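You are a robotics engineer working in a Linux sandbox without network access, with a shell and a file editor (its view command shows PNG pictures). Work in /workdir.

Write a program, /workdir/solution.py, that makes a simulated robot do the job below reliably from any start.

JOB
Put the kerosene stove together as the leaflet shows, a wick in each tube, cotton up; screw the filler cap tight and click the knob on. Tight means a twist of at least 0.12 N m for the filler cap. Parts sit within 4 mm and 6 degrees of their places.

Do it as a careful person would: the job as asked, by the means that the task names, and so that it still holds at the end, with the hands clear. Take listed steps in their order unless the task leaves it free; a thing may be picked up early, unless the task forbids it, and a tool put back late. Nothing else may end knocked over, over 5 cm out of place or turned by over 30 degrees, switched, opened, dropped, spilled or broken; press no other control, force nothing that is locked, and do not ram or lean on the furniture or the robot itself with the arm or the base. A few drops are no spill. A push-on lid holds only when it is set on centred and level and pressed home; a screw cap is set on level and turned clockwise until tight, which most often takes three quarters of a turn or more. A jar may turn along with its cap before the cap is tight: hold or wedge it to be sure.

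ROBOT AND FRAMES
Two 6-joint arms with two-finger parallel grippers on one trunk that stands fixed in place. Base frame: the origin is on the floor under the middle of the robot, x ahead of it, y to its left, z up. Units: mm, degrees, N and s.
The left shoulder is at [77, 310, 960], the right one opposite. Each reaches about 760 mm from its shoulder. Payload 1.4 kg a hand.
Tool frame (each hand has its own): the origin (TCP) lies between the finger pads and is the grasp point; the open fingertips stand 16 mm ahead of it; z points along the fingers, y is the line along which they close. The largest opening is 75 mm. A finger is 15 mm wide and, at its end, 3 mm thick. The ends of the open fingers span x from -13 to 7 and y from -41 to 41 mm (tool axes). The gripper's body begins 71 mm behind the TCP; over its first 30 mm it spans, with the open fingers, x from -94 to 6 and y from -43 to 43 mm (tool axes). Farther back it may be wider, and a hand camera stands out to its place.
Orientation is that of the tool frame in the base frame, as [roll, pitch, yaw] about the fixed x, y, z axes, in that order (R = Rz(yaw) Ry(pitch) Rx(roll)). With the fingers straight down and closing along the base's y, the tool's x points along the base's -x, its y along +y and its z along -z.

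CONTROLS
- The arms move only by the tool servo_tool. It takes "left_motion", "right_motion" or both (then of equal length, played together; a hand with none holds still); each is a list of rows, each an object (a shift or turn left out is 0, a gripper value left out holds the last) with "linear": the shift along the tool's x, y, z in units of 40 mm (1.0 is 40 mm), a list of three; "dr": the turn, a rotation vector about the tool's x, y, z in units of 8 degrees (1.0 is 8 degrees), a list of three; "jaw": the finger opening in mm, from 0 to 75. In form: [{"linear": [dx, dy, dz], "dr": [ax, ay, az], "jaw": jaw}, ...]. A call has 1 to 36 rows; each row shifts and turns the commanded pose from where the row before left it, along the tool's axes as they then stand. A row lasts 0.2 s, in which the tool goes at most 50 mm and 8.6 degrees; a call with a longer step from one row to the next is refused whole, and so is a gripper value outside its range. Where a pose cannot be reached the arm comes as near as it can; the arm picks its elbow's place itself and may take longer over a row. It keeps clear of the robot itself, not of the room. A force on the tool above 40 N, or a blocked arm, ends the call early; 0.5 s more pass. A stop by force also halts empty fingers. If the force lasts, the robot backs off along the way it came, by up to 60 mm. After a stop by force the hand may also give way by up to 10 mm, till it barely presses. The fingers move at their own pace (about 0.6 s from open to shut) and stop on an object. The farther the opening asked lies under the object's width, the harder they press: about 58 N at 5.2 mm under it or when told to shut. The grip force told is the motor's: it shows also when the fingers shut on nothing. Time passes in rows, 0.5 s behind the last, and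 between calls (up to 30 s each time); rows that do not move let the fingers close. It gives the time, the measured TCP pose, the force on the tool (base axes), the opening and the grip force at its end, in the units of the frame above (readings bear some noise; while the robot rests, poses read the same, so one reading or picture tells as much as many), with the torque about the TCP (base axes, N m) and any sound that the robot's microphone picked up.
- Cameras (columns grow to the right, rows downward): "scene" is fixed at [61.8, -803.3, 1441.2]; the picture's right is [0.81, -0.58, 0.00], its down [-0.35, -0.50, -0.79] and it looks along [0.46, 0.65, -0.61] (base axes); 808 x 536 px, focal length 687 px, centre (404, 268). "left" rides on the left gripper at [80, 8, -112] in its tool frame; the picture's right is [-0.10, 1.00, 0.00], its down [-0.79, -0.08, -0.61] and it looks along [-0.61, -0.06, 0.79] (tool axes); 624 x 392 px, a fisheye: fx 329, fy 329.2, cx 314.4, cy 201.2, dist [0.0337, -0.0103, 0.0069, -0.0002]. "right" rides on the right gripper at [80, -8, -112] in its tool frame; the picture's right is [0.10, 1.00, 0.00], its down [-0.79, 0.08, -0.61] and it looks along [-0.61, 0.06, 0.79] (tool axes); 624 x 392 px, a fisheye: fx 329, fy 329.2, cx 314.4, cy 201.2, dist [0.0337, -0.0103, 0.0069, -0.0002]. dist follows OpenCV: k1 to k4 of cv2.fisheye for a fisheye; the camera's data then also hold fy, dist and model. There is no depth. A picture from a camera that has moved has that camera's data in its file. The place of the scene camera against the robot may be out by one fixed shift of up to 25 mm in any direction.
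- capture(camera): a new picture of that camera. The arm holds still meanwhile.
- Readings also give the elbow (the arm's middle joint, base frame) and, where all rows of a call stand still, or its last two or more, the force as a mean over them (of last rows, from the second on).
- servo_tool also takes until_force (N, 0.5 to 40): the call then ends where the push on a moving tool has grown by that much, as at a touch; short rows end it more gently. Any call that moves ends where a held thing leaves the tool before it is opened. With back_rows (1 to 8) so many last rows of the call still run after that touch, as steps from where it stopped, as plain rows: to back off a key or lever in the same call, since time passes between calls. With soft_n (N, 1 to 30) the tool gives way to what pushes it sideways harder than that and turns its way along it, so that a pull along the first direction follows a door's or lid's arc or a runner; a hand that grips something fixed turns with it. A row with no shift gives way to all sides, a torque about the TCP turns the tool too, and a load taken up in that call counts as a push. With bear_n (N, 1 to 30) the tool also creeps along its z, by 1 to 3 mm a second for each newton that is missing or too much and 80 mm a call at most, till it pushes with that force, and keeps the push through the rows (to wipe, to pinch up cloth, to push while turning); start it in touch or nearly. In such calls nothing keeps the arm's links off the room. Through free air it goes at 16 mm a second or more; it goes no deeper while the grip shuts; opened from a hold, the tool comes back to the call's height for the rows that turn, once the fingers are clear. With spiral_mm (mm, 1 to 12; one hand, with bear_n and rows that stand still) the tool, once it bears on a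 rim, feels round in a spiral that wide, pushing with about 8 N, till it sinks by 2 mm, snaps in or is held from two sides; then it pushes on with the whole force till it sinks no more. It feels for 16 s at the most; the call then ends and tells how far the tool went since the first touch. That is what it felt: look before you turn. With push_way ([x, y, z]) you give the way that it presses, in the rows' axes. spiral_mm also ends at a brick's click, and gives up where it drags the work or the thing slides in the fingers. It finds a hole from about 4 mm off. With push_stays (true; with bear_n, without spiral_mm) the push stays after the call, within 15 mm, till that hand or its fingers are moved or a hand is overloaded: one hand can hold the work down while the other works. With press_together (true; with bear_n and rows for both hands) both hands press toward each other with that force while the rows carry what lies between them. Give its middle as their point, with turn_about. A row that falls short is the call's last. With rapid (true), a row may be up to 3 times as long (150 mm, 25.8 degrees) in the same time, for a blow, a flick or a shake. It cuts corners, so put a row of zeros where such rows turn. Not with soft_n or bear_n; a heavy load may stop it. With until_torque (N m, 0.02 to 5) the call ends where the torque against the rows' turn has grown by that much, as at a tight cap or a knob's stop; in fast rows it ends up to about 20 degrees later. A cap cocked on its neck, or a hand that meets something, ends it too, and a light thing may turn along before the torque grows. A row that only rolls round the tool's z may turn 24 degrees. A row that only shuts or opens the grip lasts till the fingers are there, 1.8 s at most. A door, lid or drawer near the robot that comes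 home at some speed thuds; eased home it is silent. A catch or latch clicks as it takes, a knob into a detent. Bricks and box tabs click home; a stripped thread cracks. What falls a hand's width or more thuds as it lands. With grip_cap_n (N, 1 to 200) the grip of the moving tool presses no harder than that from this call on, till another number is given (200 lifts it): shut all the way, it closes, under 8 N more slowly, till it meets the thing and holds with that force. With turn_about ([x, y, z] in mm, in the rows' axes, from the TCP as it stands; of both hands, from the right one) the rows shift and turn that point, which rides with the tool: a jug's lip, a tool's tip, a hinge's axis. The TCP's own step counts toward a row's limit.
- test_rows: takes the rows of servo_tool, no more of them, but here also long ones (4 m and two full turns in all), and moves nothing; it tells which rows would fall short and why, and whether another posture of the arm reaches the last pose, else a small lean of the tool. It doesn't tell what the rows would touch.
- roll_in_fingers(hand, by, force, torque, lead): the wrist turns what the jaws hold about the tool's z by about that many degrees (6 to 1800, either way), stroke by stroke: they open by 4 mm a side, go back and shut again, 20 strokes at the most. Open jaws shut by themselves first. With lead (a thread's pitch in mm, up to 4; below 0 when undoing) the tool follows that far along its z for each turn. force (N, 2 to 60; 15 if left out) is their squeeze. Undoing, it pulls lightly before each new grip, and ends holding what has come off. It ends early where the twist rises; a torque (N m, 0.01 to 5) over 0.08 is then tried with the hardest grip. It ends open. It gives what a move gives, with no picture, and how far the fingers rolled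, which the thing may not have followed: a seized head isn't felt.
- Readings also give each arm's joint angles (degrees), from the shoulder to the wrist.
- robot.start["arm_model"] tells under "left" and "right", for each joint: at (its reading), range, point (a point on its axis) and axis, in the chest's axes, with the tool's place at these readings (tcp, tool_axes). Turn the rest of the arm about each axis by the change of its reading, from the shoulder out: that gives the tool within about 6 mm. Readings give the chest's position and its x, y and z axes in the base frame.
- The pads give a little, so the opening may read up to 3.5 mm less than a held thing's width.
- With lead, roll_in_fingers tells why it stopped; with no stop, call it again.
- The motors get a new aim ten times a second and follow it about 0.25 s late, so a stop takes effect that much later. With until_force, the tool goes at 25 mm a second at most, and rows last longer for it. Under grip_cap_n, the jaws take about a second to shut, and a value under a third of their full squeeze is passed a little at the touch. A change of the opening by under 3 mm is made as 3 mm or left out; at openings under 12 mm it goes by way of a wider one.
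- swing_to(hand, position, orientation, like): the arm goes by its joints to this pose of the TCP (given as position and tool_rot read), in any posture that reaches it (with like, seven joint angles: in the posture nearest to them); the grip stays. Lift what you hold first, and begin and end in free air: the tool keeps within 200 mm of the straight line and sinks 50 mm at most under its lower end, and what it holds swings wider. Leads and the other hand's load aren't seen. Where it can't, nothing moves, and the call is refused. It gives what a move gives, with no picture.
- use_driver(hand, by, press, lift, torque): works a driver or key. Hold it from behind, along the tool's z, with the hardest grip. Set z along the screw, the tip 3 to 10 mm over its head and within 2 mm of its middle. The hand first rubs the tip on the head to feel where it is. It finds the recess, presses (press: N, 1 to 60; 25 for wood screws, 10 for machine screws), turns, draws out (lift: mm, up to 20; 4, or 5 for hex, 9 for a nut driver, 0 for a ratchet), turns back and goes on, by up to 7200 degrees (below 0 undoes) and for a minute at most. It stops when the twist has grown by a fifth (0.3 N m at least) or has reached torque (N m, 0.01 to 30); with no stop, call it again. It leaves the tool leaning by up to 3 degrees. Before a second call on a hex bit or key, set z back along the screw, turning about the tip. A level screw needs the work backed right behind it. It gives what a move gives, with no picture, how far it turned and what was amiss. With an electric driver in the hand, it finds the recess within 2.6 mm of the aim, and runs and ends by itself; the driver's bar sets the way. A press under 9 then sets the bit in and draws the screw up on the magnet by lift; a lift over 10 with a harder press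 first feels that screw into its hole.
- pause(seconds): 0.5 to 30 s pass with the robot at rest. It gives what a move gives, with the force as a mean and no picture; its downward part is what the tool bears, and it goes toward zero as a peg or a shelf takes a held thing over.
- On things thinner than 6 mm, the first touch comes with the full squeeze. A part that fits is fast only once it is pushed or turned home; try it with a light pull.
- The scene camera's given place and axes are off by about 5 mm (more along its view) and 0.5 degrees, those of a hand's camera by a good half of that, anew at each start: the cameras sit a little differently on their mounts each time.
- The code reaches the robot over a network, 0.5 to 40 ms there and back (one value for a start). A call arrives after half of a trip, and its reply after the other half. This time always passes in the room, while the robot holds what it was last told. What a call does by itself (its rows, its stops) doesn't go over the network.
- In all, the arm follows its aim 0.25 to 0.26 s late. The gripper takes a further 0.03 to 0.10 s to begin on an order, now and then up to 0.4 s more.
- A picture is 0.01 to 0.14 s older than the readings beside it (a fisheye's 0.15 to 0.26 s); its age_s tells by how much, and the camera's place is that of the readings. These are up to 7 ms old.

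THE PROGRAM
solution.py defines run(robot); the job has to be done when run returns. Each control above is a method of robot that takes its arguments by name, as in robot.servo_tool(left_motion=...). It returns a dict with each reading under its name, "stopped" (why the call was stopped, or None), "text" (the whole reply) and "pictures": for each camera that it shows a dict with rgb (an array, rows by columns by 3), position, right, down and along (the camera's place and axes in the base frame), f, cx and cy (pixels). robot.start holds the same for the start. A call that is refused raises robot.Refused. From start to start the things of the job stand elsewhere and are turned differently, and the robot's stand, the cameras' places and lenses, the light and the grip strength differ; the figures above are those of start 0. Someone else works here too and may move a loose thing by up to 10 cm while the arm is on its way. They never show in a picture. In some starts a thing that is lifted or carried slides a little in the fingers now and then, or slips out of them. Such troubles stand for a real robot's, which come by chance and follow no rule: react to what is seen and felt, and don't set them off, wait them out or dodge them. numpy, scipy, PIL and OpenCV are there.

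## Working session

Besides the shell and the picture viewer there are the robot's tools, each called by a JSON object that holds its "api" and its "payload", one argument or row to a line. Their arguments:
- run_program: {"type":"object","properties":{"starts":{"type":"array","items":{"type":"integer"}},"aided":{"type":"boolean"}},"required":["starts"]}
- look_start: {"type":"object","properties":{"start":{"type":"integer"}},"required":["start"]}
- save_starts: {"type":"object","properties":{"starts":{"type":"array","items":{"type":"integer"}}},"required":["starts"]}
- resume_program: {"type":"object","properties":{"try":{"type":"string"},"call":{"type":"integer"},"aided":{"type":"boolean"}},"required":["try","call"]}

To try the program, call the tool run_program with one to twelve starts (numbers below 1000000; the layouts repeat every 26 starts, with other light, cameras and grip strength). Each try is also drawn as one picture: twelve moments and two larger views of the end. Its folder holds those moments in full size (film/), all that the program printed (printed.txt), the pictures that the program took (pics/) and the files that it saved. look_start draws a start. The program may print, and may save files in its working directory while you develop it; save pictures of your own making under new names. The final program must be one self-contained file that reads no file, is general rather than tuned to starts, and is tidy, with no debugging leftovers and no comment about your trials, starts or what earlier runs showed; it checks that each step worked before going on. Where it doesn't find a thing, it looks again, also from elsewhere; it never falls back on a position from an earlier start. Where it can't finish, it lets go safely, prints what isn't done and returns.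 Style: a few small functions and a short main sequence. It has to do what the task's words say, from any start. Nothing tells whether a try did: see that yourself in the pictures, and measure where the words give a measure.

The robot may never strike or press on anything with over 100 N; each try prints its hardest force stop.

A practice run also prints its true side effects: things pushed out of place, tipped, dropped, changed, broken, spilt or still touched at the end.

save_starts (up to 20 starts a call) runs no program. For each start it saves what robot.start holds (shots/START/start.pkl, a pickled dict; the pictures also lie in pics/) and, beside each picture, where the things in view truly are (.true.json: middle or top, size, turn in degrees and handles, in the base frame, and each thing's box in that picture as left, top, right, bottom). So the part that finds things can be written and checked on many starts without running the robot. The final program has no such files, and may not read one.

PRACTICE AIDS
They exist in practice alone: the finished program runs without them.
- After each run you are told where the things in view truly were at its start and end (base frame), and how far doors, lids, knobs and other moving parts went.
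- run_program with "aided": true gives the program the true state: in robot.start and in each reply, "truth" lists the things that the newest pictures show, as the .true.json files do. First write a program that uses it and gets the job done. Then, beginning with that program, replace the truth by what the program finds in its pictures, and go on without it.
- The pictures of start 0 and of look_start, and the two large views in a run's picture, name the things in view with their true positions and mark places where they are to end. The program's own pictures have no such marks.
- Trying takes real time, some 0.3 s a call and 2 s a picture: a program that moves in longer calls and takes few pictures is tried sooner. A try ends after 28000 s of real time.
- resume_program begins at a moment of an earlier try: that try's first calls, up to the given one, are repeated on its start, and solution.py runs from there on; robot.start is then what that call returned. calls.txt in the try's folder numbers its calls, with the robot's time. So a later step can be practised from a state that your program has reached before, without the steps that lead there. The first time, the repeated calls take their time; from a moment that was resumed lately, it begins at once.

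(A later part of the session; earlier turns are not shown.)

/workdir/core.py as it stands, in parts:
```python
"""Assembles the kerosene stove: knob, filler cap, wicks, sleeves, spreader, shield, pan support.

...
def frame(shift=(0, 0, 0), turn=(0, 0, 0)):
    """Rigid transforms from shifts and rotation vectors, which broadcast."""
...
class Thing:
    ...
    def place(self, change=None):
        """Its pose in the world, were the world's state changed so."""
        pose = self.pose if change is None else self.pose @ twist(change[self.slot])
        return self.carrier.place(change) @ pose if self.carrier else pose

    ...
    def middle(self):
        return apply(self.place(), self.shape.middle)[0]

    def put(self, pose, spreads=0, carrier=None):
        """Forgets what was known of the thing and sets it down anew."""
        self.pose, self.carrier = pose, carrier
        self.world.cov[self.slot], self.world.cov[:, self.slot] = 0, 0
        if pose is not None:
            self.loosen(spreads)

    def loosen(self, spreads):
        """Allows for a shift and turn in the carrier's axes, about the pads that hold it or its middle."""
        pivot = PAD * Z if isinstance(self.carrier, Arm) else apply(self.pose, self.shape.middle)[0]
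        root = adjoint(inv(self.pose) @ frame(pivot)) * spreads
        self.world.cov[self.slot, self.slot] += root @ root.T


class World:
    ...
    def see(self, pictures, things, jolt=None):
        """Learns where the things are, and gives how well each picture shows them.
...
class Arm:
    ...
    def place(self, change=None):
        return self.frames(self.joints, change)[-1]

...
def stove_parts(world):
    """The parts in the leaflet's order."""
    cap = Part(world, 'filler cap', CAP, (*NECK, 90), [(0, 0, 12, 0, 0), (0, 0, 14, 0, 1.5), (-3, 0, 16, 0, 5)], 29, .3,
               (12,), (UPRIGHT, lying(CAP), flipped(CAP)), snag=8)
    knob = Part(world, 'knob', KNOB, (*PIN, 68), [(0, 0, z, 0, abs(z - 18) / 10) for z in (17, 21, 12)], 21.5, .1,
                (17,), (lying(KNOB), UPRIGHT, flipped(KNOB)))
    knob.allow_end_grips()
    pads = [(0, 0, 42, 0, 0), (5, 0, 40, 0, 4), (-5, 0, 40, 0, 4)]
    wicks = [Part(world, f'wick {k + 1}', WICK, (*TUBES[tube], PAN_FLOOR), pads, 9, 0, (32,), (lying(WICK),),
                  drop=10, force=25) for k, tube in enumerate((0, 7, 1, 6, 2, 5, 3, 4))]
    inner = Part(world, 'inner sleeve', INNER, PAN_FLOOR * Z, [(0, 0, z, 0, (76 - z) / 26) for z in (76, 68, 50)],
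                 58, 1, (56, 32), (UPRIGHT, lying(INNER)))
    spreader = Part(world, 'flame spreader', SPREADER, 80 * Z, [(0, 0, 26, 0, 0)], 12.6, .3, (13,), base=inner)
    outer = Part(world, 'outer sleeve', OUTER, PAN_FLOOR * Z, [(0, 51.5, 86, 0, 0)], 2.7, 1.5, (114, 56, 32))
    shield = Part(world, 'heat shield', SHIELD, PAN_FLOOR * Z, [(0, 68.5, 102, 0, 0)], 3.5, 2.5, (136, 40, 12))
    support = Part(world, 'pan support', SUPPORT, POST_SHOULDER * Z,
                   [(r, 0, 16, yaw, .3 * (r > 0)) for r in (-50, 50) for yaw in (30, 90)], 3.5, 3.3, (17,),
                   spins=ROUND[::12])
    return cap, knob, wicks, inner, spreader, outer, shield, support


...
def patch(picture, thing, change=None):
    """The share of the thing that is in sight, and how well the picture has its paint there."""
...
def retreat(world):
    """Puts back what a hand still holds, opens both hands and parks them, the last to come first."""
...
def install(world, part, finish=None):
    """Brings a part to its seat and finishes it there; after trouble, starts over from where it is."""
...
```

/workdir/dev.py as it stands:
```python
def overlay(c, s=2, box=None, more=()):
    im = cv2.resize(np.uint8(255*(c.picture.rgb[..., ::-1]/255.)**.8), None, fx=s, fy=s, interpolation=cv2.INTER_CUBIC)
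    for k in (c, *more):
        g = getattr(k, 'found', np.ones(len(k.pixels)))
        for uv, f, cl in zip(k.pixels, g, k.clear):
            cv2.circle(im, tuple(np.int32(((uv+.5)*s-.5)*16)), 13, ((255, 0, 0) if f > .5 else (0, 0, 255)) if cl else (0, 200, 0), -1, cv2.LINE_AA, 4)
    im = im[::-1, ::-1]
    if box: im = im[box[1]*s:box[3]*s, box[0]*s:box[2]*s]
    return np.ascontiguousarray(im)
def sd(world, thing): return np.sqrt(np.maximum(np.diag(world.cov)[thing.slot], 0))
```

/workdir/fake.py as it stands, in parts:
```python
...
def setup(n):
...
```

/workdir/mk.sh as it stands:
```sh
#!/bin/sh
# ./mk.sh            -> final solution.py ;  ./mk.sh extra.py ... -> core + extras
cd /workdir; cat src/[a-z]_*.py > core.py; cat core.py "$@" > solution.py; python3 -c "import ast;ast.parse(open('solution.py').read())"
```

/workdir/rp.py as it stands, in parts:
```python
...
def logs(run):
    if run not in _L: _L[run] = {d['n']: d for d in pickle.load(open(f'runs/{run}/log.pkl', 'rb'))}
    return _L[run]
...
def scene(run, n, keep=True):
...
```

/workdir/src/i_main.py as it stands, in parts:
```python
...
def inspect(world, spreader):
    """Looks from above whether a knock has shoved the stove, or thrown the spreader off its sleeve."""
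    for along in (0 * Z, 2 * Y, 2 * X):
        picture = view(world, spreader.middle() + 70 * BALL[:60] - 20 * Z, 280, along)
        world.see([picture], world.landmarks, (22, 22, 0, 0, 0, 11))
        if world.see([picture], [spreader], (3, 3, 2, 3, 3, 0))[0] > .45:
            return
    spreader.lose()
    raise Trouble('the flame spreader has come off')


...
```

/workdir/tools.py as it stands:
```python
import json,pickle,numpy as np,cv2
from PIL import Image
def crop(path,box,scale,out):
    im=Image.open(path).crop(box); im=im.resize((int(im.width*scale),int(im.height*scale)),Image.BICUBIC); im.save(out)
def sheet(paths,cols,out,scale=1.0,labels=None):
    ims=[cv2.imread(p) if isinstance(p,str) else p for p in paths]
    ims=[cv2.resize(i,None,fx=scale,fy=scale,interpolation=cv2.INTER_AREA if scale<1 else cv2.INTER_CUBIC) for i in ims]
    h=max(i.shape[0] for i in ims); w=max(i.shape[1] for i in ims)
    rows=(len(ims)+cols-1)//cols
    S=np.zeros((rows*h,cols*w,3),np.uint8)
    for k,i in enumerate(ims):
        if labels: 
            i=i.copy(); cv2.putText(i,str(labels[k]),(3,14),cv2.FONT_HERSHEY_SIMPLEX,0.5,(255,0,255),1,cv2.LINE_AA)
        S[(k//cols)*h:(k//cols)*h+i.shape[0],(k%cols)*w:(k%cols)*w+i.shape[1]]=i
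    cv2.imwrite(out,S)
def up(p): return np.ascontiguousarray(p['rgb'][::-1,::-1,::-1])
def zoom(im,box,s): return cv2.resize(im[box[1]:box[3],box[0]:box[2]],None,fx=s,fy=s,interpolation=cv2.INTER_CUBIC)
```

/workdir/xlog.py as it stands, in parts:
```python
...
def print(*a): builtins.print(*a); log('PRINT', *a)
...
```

```bash
cd /workdir && cat src/h_move.py; cat fake.py
```

```text
# ---------------------------------------------------------------- moving parts

SLIP = 3, .3, 3, 1, 6, 1  # spreads of a slide in the fingers
FREE = 1, 0, 1, 0, 1, 0  # the shifts and turns of a part that the closing fingers leave as they are


def approach(arm, part):
    """Brings the open fingers round the part, making sure on the way that it is still there."""
    world, was, loose = arm.world, part.middle(), not part.lodged()
    arm.other().park()
    arm.jaw = min(OPEN, part.width + part.play)
    arm.travel(raised(part.place() @ part.grip, HOVER))
    for height in (12, 0, 0):
        picture = arm.glance()
        if height and part.shape is KNOB and turned_round(picture, part):
            raise Trouble('the knob lies the other way round')
        part.loosen((abs(tilt_of(part.place()) - 90) < 30) * np.array((1, 1, 0, 0, 0, 1)))
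        quality, = world.see([picture], [part], unsure(part, part.place(), 8 if loose else 3))
        share, paint = patch(picture, part)
        if loose and (share > .4 and quality + .3 * max(0, paint) < .3 or norm(part.middle() - was) > 12):
            leave(arm, part, f'the {part.name} is not where it was')
        goal = raised(part.place() @ part.grip, height)
        if norm((arm.place() - goal)[:3, 3]) > 1.5:
            arm.slide(goal)
            arm.settle(goal, 1.2)


def leave(arm, part, why):
    """Draws the open hand straight up off a part that has to be looked for again."""
    rise = (part.place() @ part.grip)[2, 3] + HOVER - arm.place()[2, 3]
    part.lose()
    arm.grip(min(OPEN, part.width + part.play))
    arm.slide(raised(arm.place(), rise))
    raise Trouble(why)


def pick(arm, part):
    approach(arm, part)
    miss, doubt = untwist(inv(arm.place()) @ part.place() @ part.grip) * FREE, part.doubt(arm) * FREE
    arm.grip(0, part.force)
    if not part.fits(arm.width):
        leave(arm, part, f'the grip on the {part.name} failed')
    arm.load, part.source, arm.world.clicked = part, part.place(), False
    part.put(twist(miss) @ inv(part.grip), np.maximum(doubt, (.7, .3, .7, .7, 1.5, .7)), arm)
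    arm.slide(raised(arm.place(), HOVER))
    if not part.fits(arm.width):
        arm.slide(raised(arm.place(), -HOVER), 5)
        let_go(arm, part.source)
        part.lose()
        raise Trouble(f'the {part.name} slips in the fingers')
    examine([arm], part)


def examine(eyes, part):
    """Looks how the part sits in the hand."""
    world, pictures = part.world, [eye.glance() for eye in eyes]
    part.loosen(np.divide(SLIP, 8) * (len(eyes) - 1))
    if part.base is not world.stove:
        world.see(pictures, [part.base])
    world.see(pictures, [part], SLIP)


def onlookers(arm, part, goal):
    """Brings the other hand's camera to where it sees the part go in. Gives the arms that can look."""
    reach = part.shape.rings[:, 2].max()
    rings = np.array([part.place(), raised(goal, part.stages[-1])])[:, None] @ ROUND[::3]
    points = apply(rings, np.array([(reach + 2, 0, 0), (reach + 2, 0, 12)])).reshape(-1, 3)
    for distance in (280, 280, 400):
        cost, pose = vantage(arm.other(), points, distance + reach / 2, 60, arm.place()[:3, 1], part.stages[0] + 15)
        if np.isfinite(cost):
            arm.other().jaw = OPEN
            arm.other().travel(pose)
            return [arm.other(), arm]
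    return [arm]


def line_up(eyes, part, aim, within):
    """Brings the held part to the pose that aim() gives, till the pictures show it there."""
    part.carrier.slide(aim() @ inv(part.pose))
    for _ in range(4):
        part.carrier.settle(aim() @ inv(part.pose), .6)
        examine(eyes, part)
        miss = norm((part.place() - aim())[:2, 3])
        if miss < within:
            break
    if miss > within + 3:
        raise Trouble(f'the {part.name} cannot be lined up')


def insert(arm, part):
    """Lines the part up over its seat, stage by stage, and lowers it; where it catches, tries again."""
    top, seats = part.stages[0] + 15, part.seat @ part.spins
    seat = seats[seat_costs(arm, part, seats).argmin()]

    def aim(height):
        if not part.fits(arm.width) or np.isinf(seat_costs(arm, part, seat[None])):
            raise Trouble(f'the {part.name} sits badly in the hand')
        return raised(part.base.place() @ seat, height)

    def rise():
        return (part.place() - part.base.place() @ seat)[2, 3]
    arm.travel(aim(top) @ inv(part.pose))
    try:
        eyes = onlookers(arm, part, aim(0))
        examine(eyes, part)
        for attempt in range(5):
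            for height in part.stages[-1 if attempt else 0:]:
                line_up(eyes, part, partial(aim, height), .9 if height == part.stages[-1] else 2)
            aside = np.r_[arm.world.rng.normal(0, 1.2, 2), 0] * (attempt > 1)
            arm.slide(frame(aside) @ aim(part.drop - 3) @ inv(part.pose), 4)
            examine(eyes, part)
            if rise() < part.drop + part.snag:
                if not part.drop and norm((part.place() - aim(0))[:2, 3]) > 1.2:
                    line_up(eyes, part, partial(aim, .5), .8)
                return eyes
            part.loosen(SLIP)
        raise Trouble(f'the {part.name} does not go in')
    except Trouble:
        if part.caught() and part.fits(arm.width):
            return eyes
        arm.slide(raised(arm.place(), top - rise()))
        raise


def let_go(arm, pose, spreads=0, carrier=None):
    """Leaves the load's weight to what it rests on, at this pose; then opens the hand and lifts it off."""
    part, arm.load = arm.load, None
    part.put(pose, spreads, carrier)
    arm.send(arm.joints)
    arm.grip(min(OPEN, part.width + PLAY))
    arm.slide(raised(arm.place(), HOVER))


def set_down(arm, part, goal):
    """Rests the part on the board, to be taken again in another grip."""
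    arm.travel(raised(goal, HOVER) @ inv(part.pose))
    examine([arm], part)
    line_up([arm], part, partial(raised, goal, 19), 1)
    with suppress(Trouble):  # an arm that is stopped this low may let go all the same
        arm.slide(raised(goal, -1) @ inv(part.pose), 3)
        arm.settle(raised(goal, -1) @ inv(part.pose), 2)
    let_go(arm, goal, unsure(part, goal, 2))


def put_back(arm, part):
    """Sets the load down as it was or, if it has slid so that this is out of reach, with the hand as it was."""
    tool, skip = part.source @ inv(part.pose), [*arm.other().body, arm.world.board, arm.world.table]
    if np.isfinite(strain(arm, tool[None], HOVER, part.width + PLAY, skip, least=-3)):
        return set_down(arm, part, part.source)
    set_down(arm, part, part.source @ part.grip @ part.pose)
    part.lose()


def seated(eyes, part):
    """Whether the pictures show the part in its place."""
    quality = max(part.world.see([eye.glance() for eye in eyes], [part], (3, 3, 8, 3, 3, 0)))
    return quality > .35 and part.at_seat()


def move(world, part):
    """Moves a part one step toward its seat or, if no hand can get at it, its neighbour out of the way."""
    sought = part.pose is None and part.shape is not WICK
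    for lost in world.parts:
        if lost.pose is None and (lost is part or lost.last is not None):
            find_wick(world, lost) if lost.shape is WICK else find(world, [lost])
    if part.pose is None:
        raise Trouble(f'the {part.name} is not to be seen')
    if part.caught() or sought and part.at_seat():
        return part.put(inv(part.base.place()) @ part.place(), 1, part.base)
    wanted, step = part, plan(world, part)
    if not step:
        part = neighbour(world, wanted)
        step = part and plan(world, part, wanted)
    if not step:
        if not wanted.lodged():
            wanted.lose()
        raise Trouble(f'no grip for the {wanted.name}')
    arm, pose, goal, final = step
    part.put(pose, unsure(part, pose, 2))
    pick(arm, part)
    if not final:
        return set_down(arm, part, goal)
    eyes = insert(arm, part)
    let_go(arm, part.seat, 1, part.base)
    done = seated(eyes, part)
    arm.other().park()
    if not done:
        part.put(part.place(), 2)
        raise Trouble(f'the {part.name} is not in its place')


def retreat(world):
    """Puts back what a hand still holds, opens both hands and parks them, the last to come first."""
    for arm in (world.mover, world.mover.other()):
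        part = arm.load
        arm.send([], rest=4)
        if part and arm.width > SHUT:
            put_back(arm, part)
        elif part:
            arm.load = None
            part.lose()
        arm.grip(min(OPEN, arm.width + PLAY))
        arm.park()


"""ideal offline robot without vision: checks planning on all layouts.  python3 fake.py 0 1 2 ..."""
import sys, pickle, json, time, os
import core
from core import *
np.set_printoptions(precision=1, suppress=True, linewidth=200)
class Fake:
    Refused = RuntimeError
    def __init__(s, n):
        s.start = pickle.load(open(f'shots/{n}/start.pkl', 'rb')); s.r = {k: v for k, v in s.start.items() if k != 'pictures'}; s.n = 0; s.want = 0
        s.pose = {h: frame(s.r[h + '_position'], Rotation.from_euler('xyz', s.r[h + '_tool_rot'], degrees=True).as_rotvec(degrees=True)) for h in ('left', 'right')}
        s.truth = {}
        for c in ('scene', 'left', 'right'):
            for t in json.load(open(f'shots/{n}/pics/000_{c}.true.json'))['things']: s.truth[t['name'] + (str(t['centre'][1]) if 'wick' in t['name'] else '')] = t
    def servo_tool(s, **k):
        s.n += 1
        for h in ('left', 'right'):
            for row in k.get(h + '_motion', ()):
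                s.pose[h] = s.pose[h] @ frame(np.multiply(row['linear'], 40), np.multiply(row['dr'], 8)); s.r[h + '_gripper_width'] = max(row['jaw'], s.want)
            s.r[h + '_position'] = s.pose[h][:3, 3]; s.r[h + '_tool_rot'] = Rotation.from_matrix(s.pose[h][:3, :3]).as_euler('xyz', degrees=True)
        return dict(s.r, stopped=None, text='snap')
core.Arm.glance = core.Arm.look = lambda a: None; core.World.see = lambda *a, **k: [1.]; core.patch = lambda *a: (1, 1)
core.turned_round = lambda *a: False; core.Arm.bend = lambda a, j, *r, **k: 0 * j; core.FRICTION = 0
def lean_of(T): return f'({np.arctan2(-T[0,1],T[1,1])/RAD:.0f},{np.arctan2(-T[2,0],-T[2,2])/RAD:.0f})'
_plan = core.plan; _on = core.onlookers
def plan_(world, part, *a):
    t = time.time(); r0 = _plan(world, part, *a)
    if not r0: return print(' none', end='')
    r = (r0[0], part.grip, *r0[1:]); world.arms[0].robot.want = part.width
    if VERB or not part.name.startswith('wick'): print(f' {part.name.split()[0]}:{r[0].side[0]}{lean_of(r[2] @ r[1])}{lean_of(r[3] @ r[1])}' + ('' if r[4] else '*' + str(r[3][:2, 3].round())) + 'E' * int(abs(r[1][2, 1]) > .7) + (f'[{time.time() - t:.0f}s]' if time.time() - t > 3 else '') + '~' * (part.play < 10), end='')
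    return r0
def on_(*a):
    r = _on(*a)
    if len(r) < 2: print('!blind', end='')
    return r
core.plan = plan_; core.onlookers = on_; VERB = os.environ.get('V')
def setup(n):
    robot = Fake(n); T = robot.truth; wk = [t['centre'] for k, t in T.items() if 'wick' in k]
    sx = wk[0][0] + 160; sy = [y for y in range(-180, 21, 50) if all(abs((c[1] - y - 69) % 38) < 1 and 0 <= c[1] - y - 69 < 270 for c in wk)][0]; S = np.array([sx, sy, 752.])
    world = World(); world.stand.put(frame(-S)); world.stove.put(frame())
    world.arms = [Arm(robot, world, s) for s in ('left', 'right')]
    cap, knob, wicks, *rest = stove_parts(world)
    for wick, cup in zip(wicks, CUPS): wick.put(frame((*cup, 0)))
    for part in (cap, knob, *rest):
        key = {'sleeve': part.name.split()[0]}.get(part.name.split()[-1], part.name.split()[-1]); t = [t for k, t in T.items() if key in k][0]
        if 5 < t['tilt'] < 45: part.put([p for p in resting(part.shape, (np.array(t['centre']) - S) * (1, 1, 0), frame()) if tilt_of(p) > 3][0])
        else: part.put(frame(np.array(t['centre']) - S, (t['yaw'] + 90 * (key == 'support')) * Z) @ spin(Y, t['tilt']) @ frame(-part.shape.middle))
    if os.environ.get('FLIP'): knob.put(frame(knob.middle()) @ spin(Z, 180) @ frame(-knob.middle()) @ knob.pose)
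    for arm in sorted(world.arms, key=lambda arm: -abs(arm.reading[1, 3])): arm.travel(arm.pose_at((-20, -12, 2, 84, 0, 0)))
    return robot, world, [cap, knob, *wicks, *rest]
if __name__ == '__main__':
    only = os.environ.get('P')
    for n in sys.argv[1:]:
        t0 = time.time(); print(n, end=':'); robot, world, parts = setup(n)
        for part in parts:
            if only and not any(o in part.name for o in only.split(',')):
                if os.environ.get('STOP') and parts.index(part) > 1: break
                part.put(part.seat, 0, part.base); continue
            try:
                for _ in range(4):
                    if part.carrier is not part.base: core.move(world, part)
                if part is parts[0]: a, ang = plan_strokes(world, part); g = part.grip; print(f' turn:{a.side[0]}{lean_of(part.place() @ g)}{ang}z{(g @ frame(PAD * Z))[2, 3]:.0f}', end=''); robot.r.update(left_wrist_torque=[0, 0, 1], right_wrist_torque=[0, 0, 1]); part.put(frame((*NECK, 84))); core.tighten(world, part)
                if part is parts[1]: world.clicked = True; robot.want = 0; core.press(world, part)
            except Trouble as e:
                print(f' ##{part.name}: {e}', end=''); part.put(part.seat, 0, part.base)
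                for a in world.arms: a.load = None
        print(f' | {time.time() - t0:.0f}s {robot.n} calls', flush=True)
```

```bash
cd /workdir && ./mk.sh && cat > t75.py <<'EOF'
import sys, time
from fake import *
import core
for n in sys.argv[1:]:
    t0 = time.time(); print(n, end=':'); robot, world, parts = setup(n)
    spreader = [p for p in parts if 'spreader' in p.name][0]
    for part in parts[:parts.index(spreader)]: part.put(part.seat, 0, part.base)
    for part in parts[parts.index(spreader):]:
        try:
            core.install(world, part)
            t = time.time(); c = robot.n
            core.install(world, spreader, core.inspect)
            a = world.mover; cam = a.camera.place()
            v = cam[:3, 3] - spreader.middle()
            print(f' <insp {a.side[0]} d{norm(v):.0f} slant{np.degrees(np.arccos(v[2]/norm(v))):.0f} {time.time()-t:.1f}s>', end='')
        except Trouble as e:
            print(f' ##{part.name}: {e}', end=''); part.put(part.seat, 0, part.base)
    core.retreat(world)
    print(f' | {time.time() - t0:.0f}s {robot.n} calls', flush=True)
EOF
(OMP_NUM_THREADS=1 timeout 400 python3 t75.py 0 3 14 22 8 > f1.txt 2>&1 &) ; OMP_NUM_THREADS=1 V=1 timeout 400 python3 fake.py 0 14 22 > f2.txt 2>&1; sleep 5; cat f1.txt f2.txt; awk 'length>120' solution.py | wc -l; python3 -m pyflakes solution.py 2>&1 | head
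```

```text
0: flame:r(31,30)(20,30) <insp r d256 slant53 0.5s> outer:r(-57,40)(40,40) <insp r d235 slant49 0.6s> heat:r(14,45)(50,45) <insp r d278 slant49 0.6s> pan:r(30,40)(30,40) <insp r d251 slant51 0.7s> | 11s 72 calls
3: flame:r(29,30)(30,30) <insp r d247 slant52 0.6s> outer:r(-45,40)(50,40) <insp r d235 slant49 0.4s> heat:r(20,37)(50,45) <insp l d252 slant52 0.6s> pan:l(-47,30)(-30,30) <insp r d273 slant52 0.5s> | 9s 74 calls
14: flame:r(20,15)(30,15) <insp r d250 slant47 0.4s> outer:r(-45,30)(40,30) <insp r d253 slant47 0.4s> heat:r(-7,30)(50,30) <insp r d249 slant37 0.4s> pan:l(3,25)(-30,25) <insp r d244 slant41 0.5s> | 9s 71 calls
22: flame:r(20,35)(20,35) <insp r d240 slant53 0.6s> outer:r(-40,40)(50,40) <insp r d235 slant49 0.6s> heat:r(19,45)(50,45) <insp r d282 slant50 0.6s> pan:l(2,45)(-30,45) <insp r d257 slant48 0.7s> | 11s 74 calls
8: flame:r(71,20)(30,20) <insp l d269 slant48 0.7s> outer:r(-32,30)(50,30) <insp r d238 slant53 0.6s> heat:r(21,35)(50,35) <insp l d256 slant47 0.8s> pan:l(-25,25)(-30,25) <insp r d253 slant48 0.5s> | 12s 75 calls
0: filler:r(51,15)(-20,15)[12s] turn:r(80,45)120z12 knob:r(-77,24)(-90,-65)[3s] wick:r(70,35)(20,35)[5s] wick:r(70,35)(20,35)[6s] wick:r(60,35)(30,35)[6s] wick:r(70,30)(20,30)[7s] wick:r(60,35)(50,35)[5s] wick:r(60,40)(-40,40)[6s] wick:r(60,35)(20,35)[5s] wick:r(60,40)(-10,40)[6s] inner:r(-28,35)(20,35) flame:r(31,30)(20,30) outer:r(-57,40)(40,40) heat:r(14,45)(50,45) pan:r(30,40)(30,40) | 87s 237 calls
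14: none outer:r(-15,15)(13,15)*[  22. -194.] filler:r(3,-15)(-30,-15)[7s] turn:l(-20,5)100z12 knob:r(17,-1)(-117,-0)*[-191. -384.][25s] knob:r(63,-30)(90,60)[6s] wick:r(70,30)(-0,30)[5s] wick:r(80,30)(20,30)[5s] wick:r(80,20)(30,20)[6s] wick:r(80,20)(30,20)[8s] wick:l(-70,20)(-40,20)[11s] wick:r(80,20)(40,20)[9s] wick:r(70,25)(40,25)[7s] wick:l(70,25)(-40,25)[6s] inner:r(-33,20)(30,20)[6s] flame:r(20,15)(30,15) outer:r(-17,30)(40,30) heat:r(-7,30)(50,30) pan:l(3,25)(-30,25) | 153s 269 calls
22: filler:r(11,20)(-20,20)[7s] turn:r(90,45)120z12 knob:r(33,41)(-54,40)*[-199.  -40.][51s] knob:r(-54,-25)(60,65)[5s] wick:r(70,40)(20,40)[5s] wick:r(60,40)(20,40)[5s] wick:r(60,40)(30,40)[4s] wick:r(70,30)(20,30)[6s] wick:r(60,35)(50,35)[4s] wick:r(60,40)(-40,40)[4s] wick:r(60,40)(30,40)[5s] wick:l(-10,45)(-20,45)[5s] inner:r(7,50)(-124,-40)*[ -30. -364.][18s] inner:r(-4,35)(20,35) flame:r(20,35)(20,35) outer:r(-40,40)(50,40) heat:r(19,45)(50,45) pan:l(2,45)(-30,45) | 146s 261 calls
0
python3.13: No module named pyflakes
```

```bash
cd /workdir && cat rp.py xlog.py xrun.py; ls runs | tail -30; cat fin.sh; cat pw.py
```

```text
"""offline replay of logged pictures: scene(run, n) -> picture, world, parts"""
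from core import *
import pickle, glob, json, sys, time
from tools import sheet
exec(open('dev.py').read())
np.set_printoptions(precision=2, suppress=True, linewidth=170)
class R_: start = pickle.load(open('shots/0/start.pkl', 'rb'))
_L = {}
def files(run): return sorted(glob.glob(f'runs/{run}/pics/*_*t.png'), key=lambda f: int(f.split('/')[-1].split('_')[0]))
def logs(run):
    if run not in _L: _L[run] = {d['n']: d for d in pickle.load(open(f'runs/{run}/log.pkl', 'rb'))}
    return _L[run]
def raw(run, n):
    f = files(run)[n + 1]; d = json.load(open(f[:-3] + 'json')); d['rgb'] = np.ascontiguousarray(cv2.imread(f)[..., ::-1]); return d, f.split('_')[-1][:-4]
class Fixed(Arm):
    def place(s, change=None): return s.at if change is None else s.at @ twist(change[s.free])
    def gain(s):
        rows = np.zeros((6, len(s.world.state))); rows[:, s.free] = adjoint(s.at); return rows
def scene(run, n, keep=True):
    d = dict(logs(run)[n]); d['rgb'] = raw(run, n)[0]['rgb']
    w = World(); w.stand.put(frame((-450, 0, -752))); a = Fixed(R_, w, d['h']); a.at = d['tool']; a.free = w.reserve((.4, .4, .4, .1, .1, .1)); w.arms = [a]
    a.camera.put(inv(d['tool']) @ d['cam'], 0, a); [l.put(None) for l in a.limbs]; w.stand.pose = None
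    a.width = d['jaw']; a.fingers[0].pose, a.fingers[1].pose = frame(np.outer((.5, -.5), a.width * Y))
    w.stove.put(d['things']['stove']); c, k, ws, *rest = stove_parts(w); P = {p.name.split()[0] if p not in ws else p.name: p for p in (c, k, *ws, *rest)}
    for p in P.values():
        if p.name in d['things'] and keep: p.put(d['things'][p.name])
    return Picture(d, a.camera), w, P
def origin_of(run):
    return np.array([float(x) for x in open(f'runs/{run}/log.txt').readline().strip()[3:].split(']')[0].split()])
def truth(run, n, key):
    return [(np.array(t['centre']) - origin_of(run), t['tilt'], t['yaw']) for t in logs(run)[n]['truth'] if key in t['name']]

# ================= development logging
import pickle, time, builtins, functools, traceback
np.set_printoptions(precision=1, suppress=True, linewidth=200)
_out = open('log.txt', 'w'); _t0 = time.time()
def log(*a): builtins.print(*a, file=_out, flush=True)
def print(*a): builtins.print(*a); log('PRINT', *a)
class G_: robot = None; world = None; pic = None; cs = []; n = 0; S = None; LOG = []
def notes(r): return [l for l in r['text'].split('\n') if not l.startswith(('left_', 'right_', 'chest', 'clock')) and 'joints allow' not in l]
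class Spy:
    def __init__(s, robot): s.r = robot; s.start = robot.start; s.truth = robot.start.get('truth'); s.n = 0; s.last = None; s.Refused = robot.Refused; G_.robot = s
    def capture(s, camera):
        c = s.r.capture(camera=camera); s.n += 1; s.truth = c.get('truth'); s.last = dict(c['pictures'][camera]); return c
    def __getattr__(s, k):
        def f(**kw):
            s.n += 1; r = getattr(s.r, k)(**kw)
            if r.get('stopped') or notes(r): log('   NOTE call', s.n, r['stopped'], notes(r), *([r['left_joint angles'], r['right_joint angles']] if r['stopped'] else []))
            return r
        return f
def nm(t): return getattr(t, 'name', None) or {id(STOVE): 'stove', id(BOARD): 'board', id(RACK): 'rack'}.get(id(t.shape), 'finger')
def flush_pic():
    if G_.old:
        n, cs = G_.prev
        cs = cs + G_.old; cv2.imwrite(f'o{n:03d}.jpg', overlay(cs[0], 2, None, cs[1:]), [1, 70])
    if G_.cs: cv2.imwrite(f'o{G_.n:03d}.jpg', overlay(G_.cs[0], 2, None, G_.cs[1:]), [1, 70])
    G_.prev = G_.n, G_.cs; G_.cs = []; G_.old = []
G_.old = []
_look = Arm.look
def look_(a):
    flush_pic(); p = _look(a); G_.n += 1; G_.pic = p; G_.world = a.world; G_.fresh = a; return p
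Arm.look = look_
def terr(part):
    if not G_.robot.truth or not hasattr(part, 'name') or G_.S is None: return ''
    key = part.name.split()[-1] if not part.name.startswith('wick') else 'wick'
    key = {'sleeve': part.name.split()[0]}.get(key, key)
    m = part.middle(); m = apply(inv(part.world.stove.place()), m)[0] if norm(m[:2]) < 135 else m
    c = [(np.array(t['centre']) - G_.S - m, t['tilt']) for t in G_.robot.truth if key in t['name']]
    if not c: return ''
    e, t = min(c, key=lambda c: norm(c[0])); return f'true{e} t{t}/{tilt_of(part.place()):.0f}'
_see = World.see; _match = World.match
def match_(w, *a, **k):
    c = _match(w, *a, **k); G_.ms.append(c); return c
G_.ms = []; World.match = match_
def see_(w, ps, things, *a, **k):
    G_.ms = []; pb = things[0].pose; arm = ps[0].camera.carrier; ab = arm.place(); qs = _see(w, ps, things, *a, **k)
    cs = [[m for m in G_.ms if m.quality == q][-1] for q in qs]; G_.cs += [c for c in cs if c.picture is G_.pic]; c = cs[0]
    for o in cs:
        if o.picture is not G_.pic: G_.old.append(o)
    if things[0] is w.stove:
        d = G_.robot.last; d.update(h=arm.side, jaw=arm.width, truth=G_.robot.truth, tool=arm.place(), cam=arm.camera.place(), n=G_.n, things={nm(t): t.place() for t in w.found() if hasattr(t, 'name') or t is w.stove}); d['rgb'] = None; d['call'] = G_.robot.n; G_.LOG.append(d)
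        if qs[0] < .5 or c is not G_.ms[1]: log(f'    p{G_.n} c{G_.robot.n} {arm.side} stove', *[f'{m.quality:.2f}' for m in G_.ms], untwist(inv(ab) @ arm.place()), untwist(w.stove.place()))
    else: log(f'    p{G_.n} c{G_.robot.n} {"".join(p.camera.carrier.side[0] for p in ps)} {nm(things[0])}', *[f'{m.quality:.2f}' + '*' * (m in cs and len(G_.ms) > len(ps)) for m in G_.ms], 'd', untwist(inv(pb) @ things[0].pose), 'at', things[0].middle(), terr(things[0]))
    return qs
World.see = see_; KEEP = True
def traced(name, show=lambda r, *a: ''):
    f = globals()[name]
    def g(*a, **k):
        t = time.time(); log(f'> {name} c{G_.robot.n}', *[nm(x) for x in a if isinstance(x, Thing)], *[x.side for x in a if isinstance(x, Arm)])
        r = f(*a, **k); s = show(r, *a)
        if not isinstance(s, str) or s: log(f'< {name} {time.time() - t:.1f}s', s)
        return r
    globals()[name] = g
def lean_of(T): return f'(yaw {np.arctan2(-T[0,1],T[1,1])/RAD:.0f} lean {np.arctan2(-T[2,0],-T[2,2])/RAD:.0f})'
traced('plan', lambda r, w, p, *a: 'none' if not r else f'{r[0].side} pick{lean_of(r[1] @ p.grip)} place{lean_of(r[2] @ p.grip)} pad {(p.grip @ frame(PAD * Z))[:3, 3]} w {p.width}+{p.play} final {r[3]} {r[2][:3, 3]}')
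traced('pick', lambda r, arm, *a: f'width {arm.width} force {arm.reply[arm.side + "_finger_force"]}')
traced('insert', lambda r, arm, part: f'eyes {len(r)} {lean_of(arm.place())} at {untwist(inv(part.base.place() @ part.seat) @ part.place())} sag {arm.sag.ravel()}')
traced('seated', lambda r, e, part: f'{r} {untwist(inv(part.seat) @ part.pose)}')
traced('find_wick', lambda r, w, p: 'none' if p.pose is None else f'{p.middle()} {p.pose[:3, 2]} {terr(p)}'); traced('set_down'); traced('survey', lambda r, w, ps, *a: ' '.join(p.name.split()[0] + ('-' if p.pose is None else '+') for p in ps)); traced('find_stove', lambda r, w: -w.stand.pose[:3, 3])
_identify = identify
def identify(picture, part, least):
    v = _identify(picture, part, least)
    if part.pose is not None:
        G_.cs.append(_match(part.world, picture, [part]))
        log(f'    p{G_.n} identify {part.name} {v:.2f}', part.middle(), terr(part))
    return v
def state(a, tag=''):
    r = a.reply
    log(f'  [{tag}] c{a.robot.n} p', a.place()[:3, 3], 'lead', a.solve(a.order) - a.joints, 'F', r[a.side + '_force'], 'T', r[a.side + '_wrist_torque'], 'w', a.width, r[a.side + '_finger_force'])
def origin(robot):
    wk = [t['centre'] for t in robot.start.get('truth') or () if t['name'] == 'stove wick']
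    if wk: G_.S = np.array([wk[0][0] + 160, min(x[1] for x in wk) - 69, 752.]); log('S', G_.S, len(wk))
def guarded(body):
    def run(robot):
        origin(robot)
        try: body(Spy(robot))
        except Exception: log(traceback.format_exc()); raise
        finally: flush_pic(); pickle.dump(G_.LOG, open('log.pkl', 'wb')); log(f'END {time.time() - _t0:.0f}s cpu {time.process_time():.0f}s calls {G_.robot.n} pics {G_.n}')
    return run
def adopt(parts):
    for t in G_.robot.truth or ():
        for part in parts:
            key = {'sleeve': part.name.split()[0]}.get(part.name.split()[-1], part.name.split()[-1])
            if key in t['name'] and part.pose is None:
                part.put(frame(np.array(t['centre']) - G_.S, (t['yaw'] + 90 * (key == 'support')) * Z) @ spin(Y, t['tilt']) @ frame(-part.shape.middle), (1, 1, 0, 0, 0, 0))
traced('tighten', lambda r, w, c: f'{c.pose[:3, 3]} {untwist(w.stove.place())}'); traced('press', lambda *a: 'ok'); traced('retreat')
_glide = Arm.glide
def glide_(a, joints, push=0, **k):
    _glide(a, joints, push, **k)
    if np.any(push): _out.write(f' [{a.reply[a.side + "_wrist_torque"][2]}]' if np.all(np.equal(push, 2)) else f' F{a.reply[a.side + "_force"][2]}z{a.place()[2, 3]:.0f}')
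Arm.glide = glide_
run = guarded(run)
040_start282
040_start284
040_start285
041_start276
041_start282
041_start289
041_start293
041_start295
041_start298
041_start308
041_start310
042_start310
043_start293
044_start293
044_start295
044_start310
044_start312
044_start326
044_start328
044_start336
044_start337
045_start1000
045_start1001
045_start1002
045_start1003
045_start1004
045_start1005
045_start1006
045_start1007
046_start1004
#!/bin/sh
# retries, end state and true sleeve offsets of runs
for d in "$@"; do echo "== ${d#runs/} $(./lg.sh $d | tail -1)"; ./lg.sh $d | grep 'PRINT\|Error' | cut -c1-150
./lg.sh $d | awk '/^> seated/{n=$4} /^ p[0-9]+/{last=$0} /^< seated/&&n~/inner|flame|outer|heat|pan/{k=split(last,a,"at "); gsub(/[][]|true/," ",a[k]); split(a[k],v," "); printf "%s(%.1f,%.1f) ", n, v[1]+v[4], v[2]+v[5]} END{print ""}'; done
"""pw.py run n1 n2 ...: sheet of raw hand pictures by file number (upright)"""
import sys, glob, cv2
from tools import sheet
fs = [glob.glob(f'runs/{sys.argv[1]}/pics/{int(n):03d}_*t.png')[0] for n in sys.argv[2:]]
sheet([cv2.imread(f)[::-1, ::-1].copy() for f in fs], 3 if len(fs) > 4 else 2, 'v/a.png', .8, labels=[f.split('/')[-1][:-4] for f in fs])
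```

```bash
cd /workdir && cat > t76.py <<'EOF'
from rp import *
for run in sys.argv[1:]:
    L = logs(run); out = []
    for n in sorted(L):
        d = L[n]; T = d['things']
        if 'flame spreader' not in T or norm(T['flame spreader'][:2, 3]) > 12 or abs(T['flame spreader'][2, 3] - 155.5) > 3: continue
        st = ''.join(k[0].upper() if (k in T and norm(T[k][:2, 3]) < 12 and abs(T[k][2, 3] - z) < 3) else '-' for k, z in (('outer sleeve', 75.5), ('heat shield', 75.5), ('pan support', 195.2)))
        v = d['cam'][:3, 3] - T['flame spreader'][:3, 3]; sl = np.degrees(np.arccos(v[2] / norm(v)))
        if sl > 62: continue
        pic, w, P = scene(run, n); sp = P['flame']; sp.loosen((1, 1, 1, 1, 1, 0))
        share = patch(pic, sp)[0]
        if share < .5: continue
        p0 = sp.pose
        q = w.see([pic], [sp], (3, 3, 2, 3, 3, 0))[0]
        # absent control: pretend the spreader should be 0 mm but paint it over is impossible; just report
        out.append(f'{n}{d["h"][0]}{st} d{norm(v):.0f} s{sl:.0f} sh{share:.1f} q{q:.2f} m{norm((sp.pose - p0)[:3, 3]):.1f}')
    print(run, len(out)); print('   ' + '\n   '.join(' | '.join(out[i:i + 4]) for i in range(0, len(out), 4)), flush=True)
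EOF
(OMP_NUM_THREADS=1 python3 t76.py 044_start293 044_start295 044_start310 > f1.txt 2>&1 &); OMP_NUM_THREADS=1 python3 t76.py 044_start312 044_start326 044_start328 044_start337 > f2.txt 2>&1; cat f1.txt f2.txt
```

```text
044_start293 12
   196r--- d155 s62 sh0.9 q0.67 m0.2 | 198r--- d155 s61 sh0.9 q0.71 m0.6 | 200r--- d178 s50 sh1.0 q0.72 m0.4 | 220rO-- d165 s60 sh0.9 q0.65 m0.3
   236rOH- d178 s60 sh0.9 q0.62 m0.3 | 241rOH- d369 s56 sh0.7 q0.69 m0.5 | 244lOH- d223 s52 sh0.6 q0.66 m0.4 | 246lOH- d220 s54 sh0.7 q0.62 m0.3
   247rOHP d371 s56 sh0.8 q0.66 m0.4 | 248lOHP d211 s57 sh0.7 q0.63 m0.2 | 249rOHP d371 s56 sh0.8 q0.64 m0.5 | 250lOHP d236 s49 sh0.8 q0.72 m0.5
044_start295 11
   211r--- d161 s51 sh0.9 q0.72 m0.5 | 213r--- d161 s52 sh0.9 q0.73 m0.1 | 215r--- d191 s42 sh1.0 q0.75 m0.6 | 231rO-- d153 s62 sh0.9 q0.69 m0.4
   233rO-- d173 s52 sh1.0 q0.72 m0.4 | 249rOH- d183 s53 sh1.0 q0.73 m0.7 | 254rOH- d358 s59 sh0.8 q0.65 m1.2 | 255lOH- d225 s58 sh0.9 q0.62 m0.3
   260rOHP d362 s59 sh0.7 q0.74 m0.1 | 262rOHP d362 s59 sh0.7 q0.76 m0.1 | 263lOHP d226 s61 sh0.6 q0.69 m0.6
044_start310 15
   209r--- d153 s45 sh0.9 q0.70 m0.6 | 211r--- d153 s45 sh0.9 q0.69 m0.2 | 213r--- d185 s37 sh1.0 q0.72 m0.4 | 243rO-- d161 s61 sh0.9 q0.71 m0.1
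   255rO-- d166 s56 sh0.8 q0.75 m0.6 | 257rOH- d160 s60 sh0.9 q0.69 m0.2 | 259rOH- d160 s59 sh0.9 q0.70 m0.3 | 261rOH- d160 s59 sh0.9 q0.70 m0.5
   263rOH- d161 s59 sh0.9 q0.68 m0.5 | 265rOH- d185 s50 sh1.0 q0.74 m0.2 | 270rOH- d342 s57 sh0.8 q0.67 m0.8 | 276rOHP d343 s57 sh0.8 q0.78 m0.3
   277lOHP d210 s60 sh0.7 q0.76 m0.6 | 278rOHP d343 s57 sh0.8 q0.80 m0.4 | 279lOHP d234 s52 sh0.8 q0.75 m0.7
044_start312 10
   198r--- d155 s56 sh0.9 q0.65 m0.6 | 200r--- d180 s46 sh1.0 q0.74 m0.7 | 220rO-- d167 s61 sh0.9 q0.67 m0.3 | 238rOH- d177 s61 sh0.9 q0.64 m0.3
   243lOH- d363 s59 sh0.9 q0.58 m0.6 | 244rOH- d220 s54 sh0.7 q0.70 m0.4 | 247lOHP d364 s59 sh0.7 q0.70 m0.6 | 249lOHP d364 s59 sh0.7 q0.66 m1.4
   251lOHP d364 s59 sh0.7 q0.62 m1.4 | 252rOHP d230 s54 sh0.8 q0.73 m0.3
044_start326 12
   222r--- d164 s43 sh0.9 q0.71 m0.3 | 224r--- d195 s35 sh1.0 q0.81 m0.3 | 240rO-- d176 s53 sh1.0 q0.74 m0.5 | 252rO-- d175 s57 sh0.7 q0.74 m0.7
   254rO-- d175 s57 sh0.7 q0.74 m0.6 | 256rOH- d169 s60 sh0.9 q0.68 m0.7 | 258rOH- d192 s51 sh1.0 q0.75 m0.4 | 264lOH- d236 s47 sh0.6 q0.61 m0.7
   266lOH- d227 s50 sh0.8 q0.71 m0.5 | 268lOH- d226 s50 sh0.7 q0.78 m0.6 | 270lOHP d216 s54 sh0.6 q0.78 m0.5 | 272lOHP d242 s47 sh0.9 q0.74 m0.6
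044_start328 11
   192r--- d156 s57 sh0.9 q0.75 m0.3 | 194r--- d156 s57 sh0.9 q0.73 m0.2 | 196r--- d156 s57 sh0.9 q0.75 m0.2 | 198r--- d182 s46 sh1.0 q0.79 m0.7
   218rO-- d167 s58 sh0.9 q0.73 m0.6 | 236rOH- d189 s55 sh1.0 q0.75 m0.1 | 244rOH- d339 s61 sh0.8 q0.77 m0.3 | 250rOHP d340 s61 sh0.7 q0.77 m0.4
   251lOHP d212 s61 sh0.7 q0.72 m0.6 | 252rOHP d340 s61 sh0.7 q0.76 m0.5 | 253lOHP d235 s53 sh0.8 q0.69 m0.8
044_start337 14
   226r--- d158 s42 sh0.9 q0.68 m0.4 | 228r--- d192 s34 sh1.0 q0.79 m0.3 | 242rO-- d148 s60 sh0.9 q0.71 m0.2 | 244rO-- d171 s48 sh1.0 q0.74 m0.1
   256rO-- d167 s57 sh0.7 q0.77 m0.7 | 258rOH- d161 s60 sh0.9 q0.68 m0.1 | 260rOH- d184 s50 sh1.0 q0.74 m0.3 | 265lOH- d328 s59 sh0.7 q0.59 m0.4
   266rOH- d233 s45 sh0.8 q0.81 m0.1 | 268rOH- d222 s47 sh0.8 q0.82 m0.5 | 269lOHP d328 s59 sh0.7 q0.48 m0.5 | 270rOHP d211 s51 sh0.7 q0.83 m0.2
   271lOHP d328 s59 sh0.7 q0.52 m0.4 | 272rOHP d239 s44 sh0.9 q0.80 m0.4
```

```bash
cd /workdir && cat > t77.py <<'EOF'
from rp import *
for run in sys.argv[1:]:
    L = logs(run); out = []
    for n in sorted(L):
        d = L[n]; T = d['things']
        if 'inner sleeve' not in T or norm(T['inner sleeve'][:2, 3]) > 12 or abs(T['inner sleeve'][2, 3] - 75.5) > 3: continue
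        if 'flame spreader' in T and norm(T['flame spreader'][:2, 3]) < 100: continue
        seat = T['inner sleeve'] @ frame(80 * Z)
        v = d['cam'][:3, 3] - seat[:3, 3]; sl = np.degrees(np.arccos(v[2] / norm(v)))
        if sl > 70: continue
        pic, w, P = scene(run, n); sp = P['flame']; sp.put(seat, 1)
        share = patch(pic, sp)[0]
        if share < .5: continue
        p0 = sp.pose
        q = w.see([pic], [sp], (3, 3, 2, 3, 3, 0))[0]
        out.append(f'{n}{d["h"][0]} d{norm(v):.0f} s{sl:.0f} sh{share:.1f} q{q:.2f} p{patch(pic, sp)[1]:.2f} m{norm((sp.pose - p0)[:3, 3]):.1f} dz{(sp.pose - p0)[2, 3]:.1f}')
    print(run, len(out)); print('   ' + '\n   '.join(' | '.join(out[i:i + 3]) for i in range(0, len(out), 3)), flush=True)
EOF
(OMP_NUM_THREADS=1 python3 t77.py 044_start293 044_start295 044_start310 > f1.txt 2>&1 &); OMP_NUM_THREADS=1 python3 t77.py 044_start312 044_start326 044_start328 044_start337 > f2.txt 2>&1; cat f1.txt f2.txt
```

```text
044_start293 1
   178r d157 s59 sh1.0 q0.40 p0.18 m1.3 dz0.8
044_start295 0
   
044_start310 0
   
044_start312 1
   186r d155 s59 sh0.9 q0.37 p-0.62 m1.4 dz0.9
044_start326 2
   206r d144 s56 sh0.9 q0.37 p-0.22 m2.0 dz0.8 | 208r d168 s45 sh1.0 q0.31 p-0.37 m3.1 dz1.8
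044_start328 3
   178r d140 s65 sh0.9 q0.41 p-0.52 m1.1 dz-0.1 | 180r d140 s65 sh0.9 q0.41 p-0.50 m1.1 dz0.1 | 182r d160 s52 sh1.0 q0.28 p-0.44 m2.3 dz1.6
044_start337 8
   209r d275 s70 sh0.8 q0.46 p-0.07 m1.7 dz0.6 | 210l d131 s22 sh1.0 q0.21 p0.11 m0.0 dz0.0 | 211r d275 s70 sh0.8 q0.49 p-0.05 m1.2 dz0.2
   212l d131 s22 sh1.0 q0.21 p0.10 m0.0 dz0.0 | 213r d275 s70 sh0.8 q0.45 p-0.15 m1.4 dz0.0 | 214l d131 s22 sh1.0 q0.21 p0.10 m0.0 dz0.0
   215r d275 s70 sh0.9 q0.31 p-0.24 m0.0 dz0.0 | 216l d164 s18 sh1.0 q0.22 p0.23 m0.0 dz0.0
```

```bash
cd /workdir && sed -i 's/(3, 3, 2, 3, 3, 0))\[0\] > \.45:/(3, 3, 2, 3, 3, 0))[0] > .5:/' src/i_main.py && grep -n '3, 3, 2, 3, 3' src/i_main.py && ./mk.sh && cp -r src src_047 && md5sum solution.py
```

```text
74:        if world.see([picture], [spreader], (3, 3, 2, 3, 3, 0))[0] > .5:
04b3e9f1be062a1688e64348b62b6969  solution.py
```

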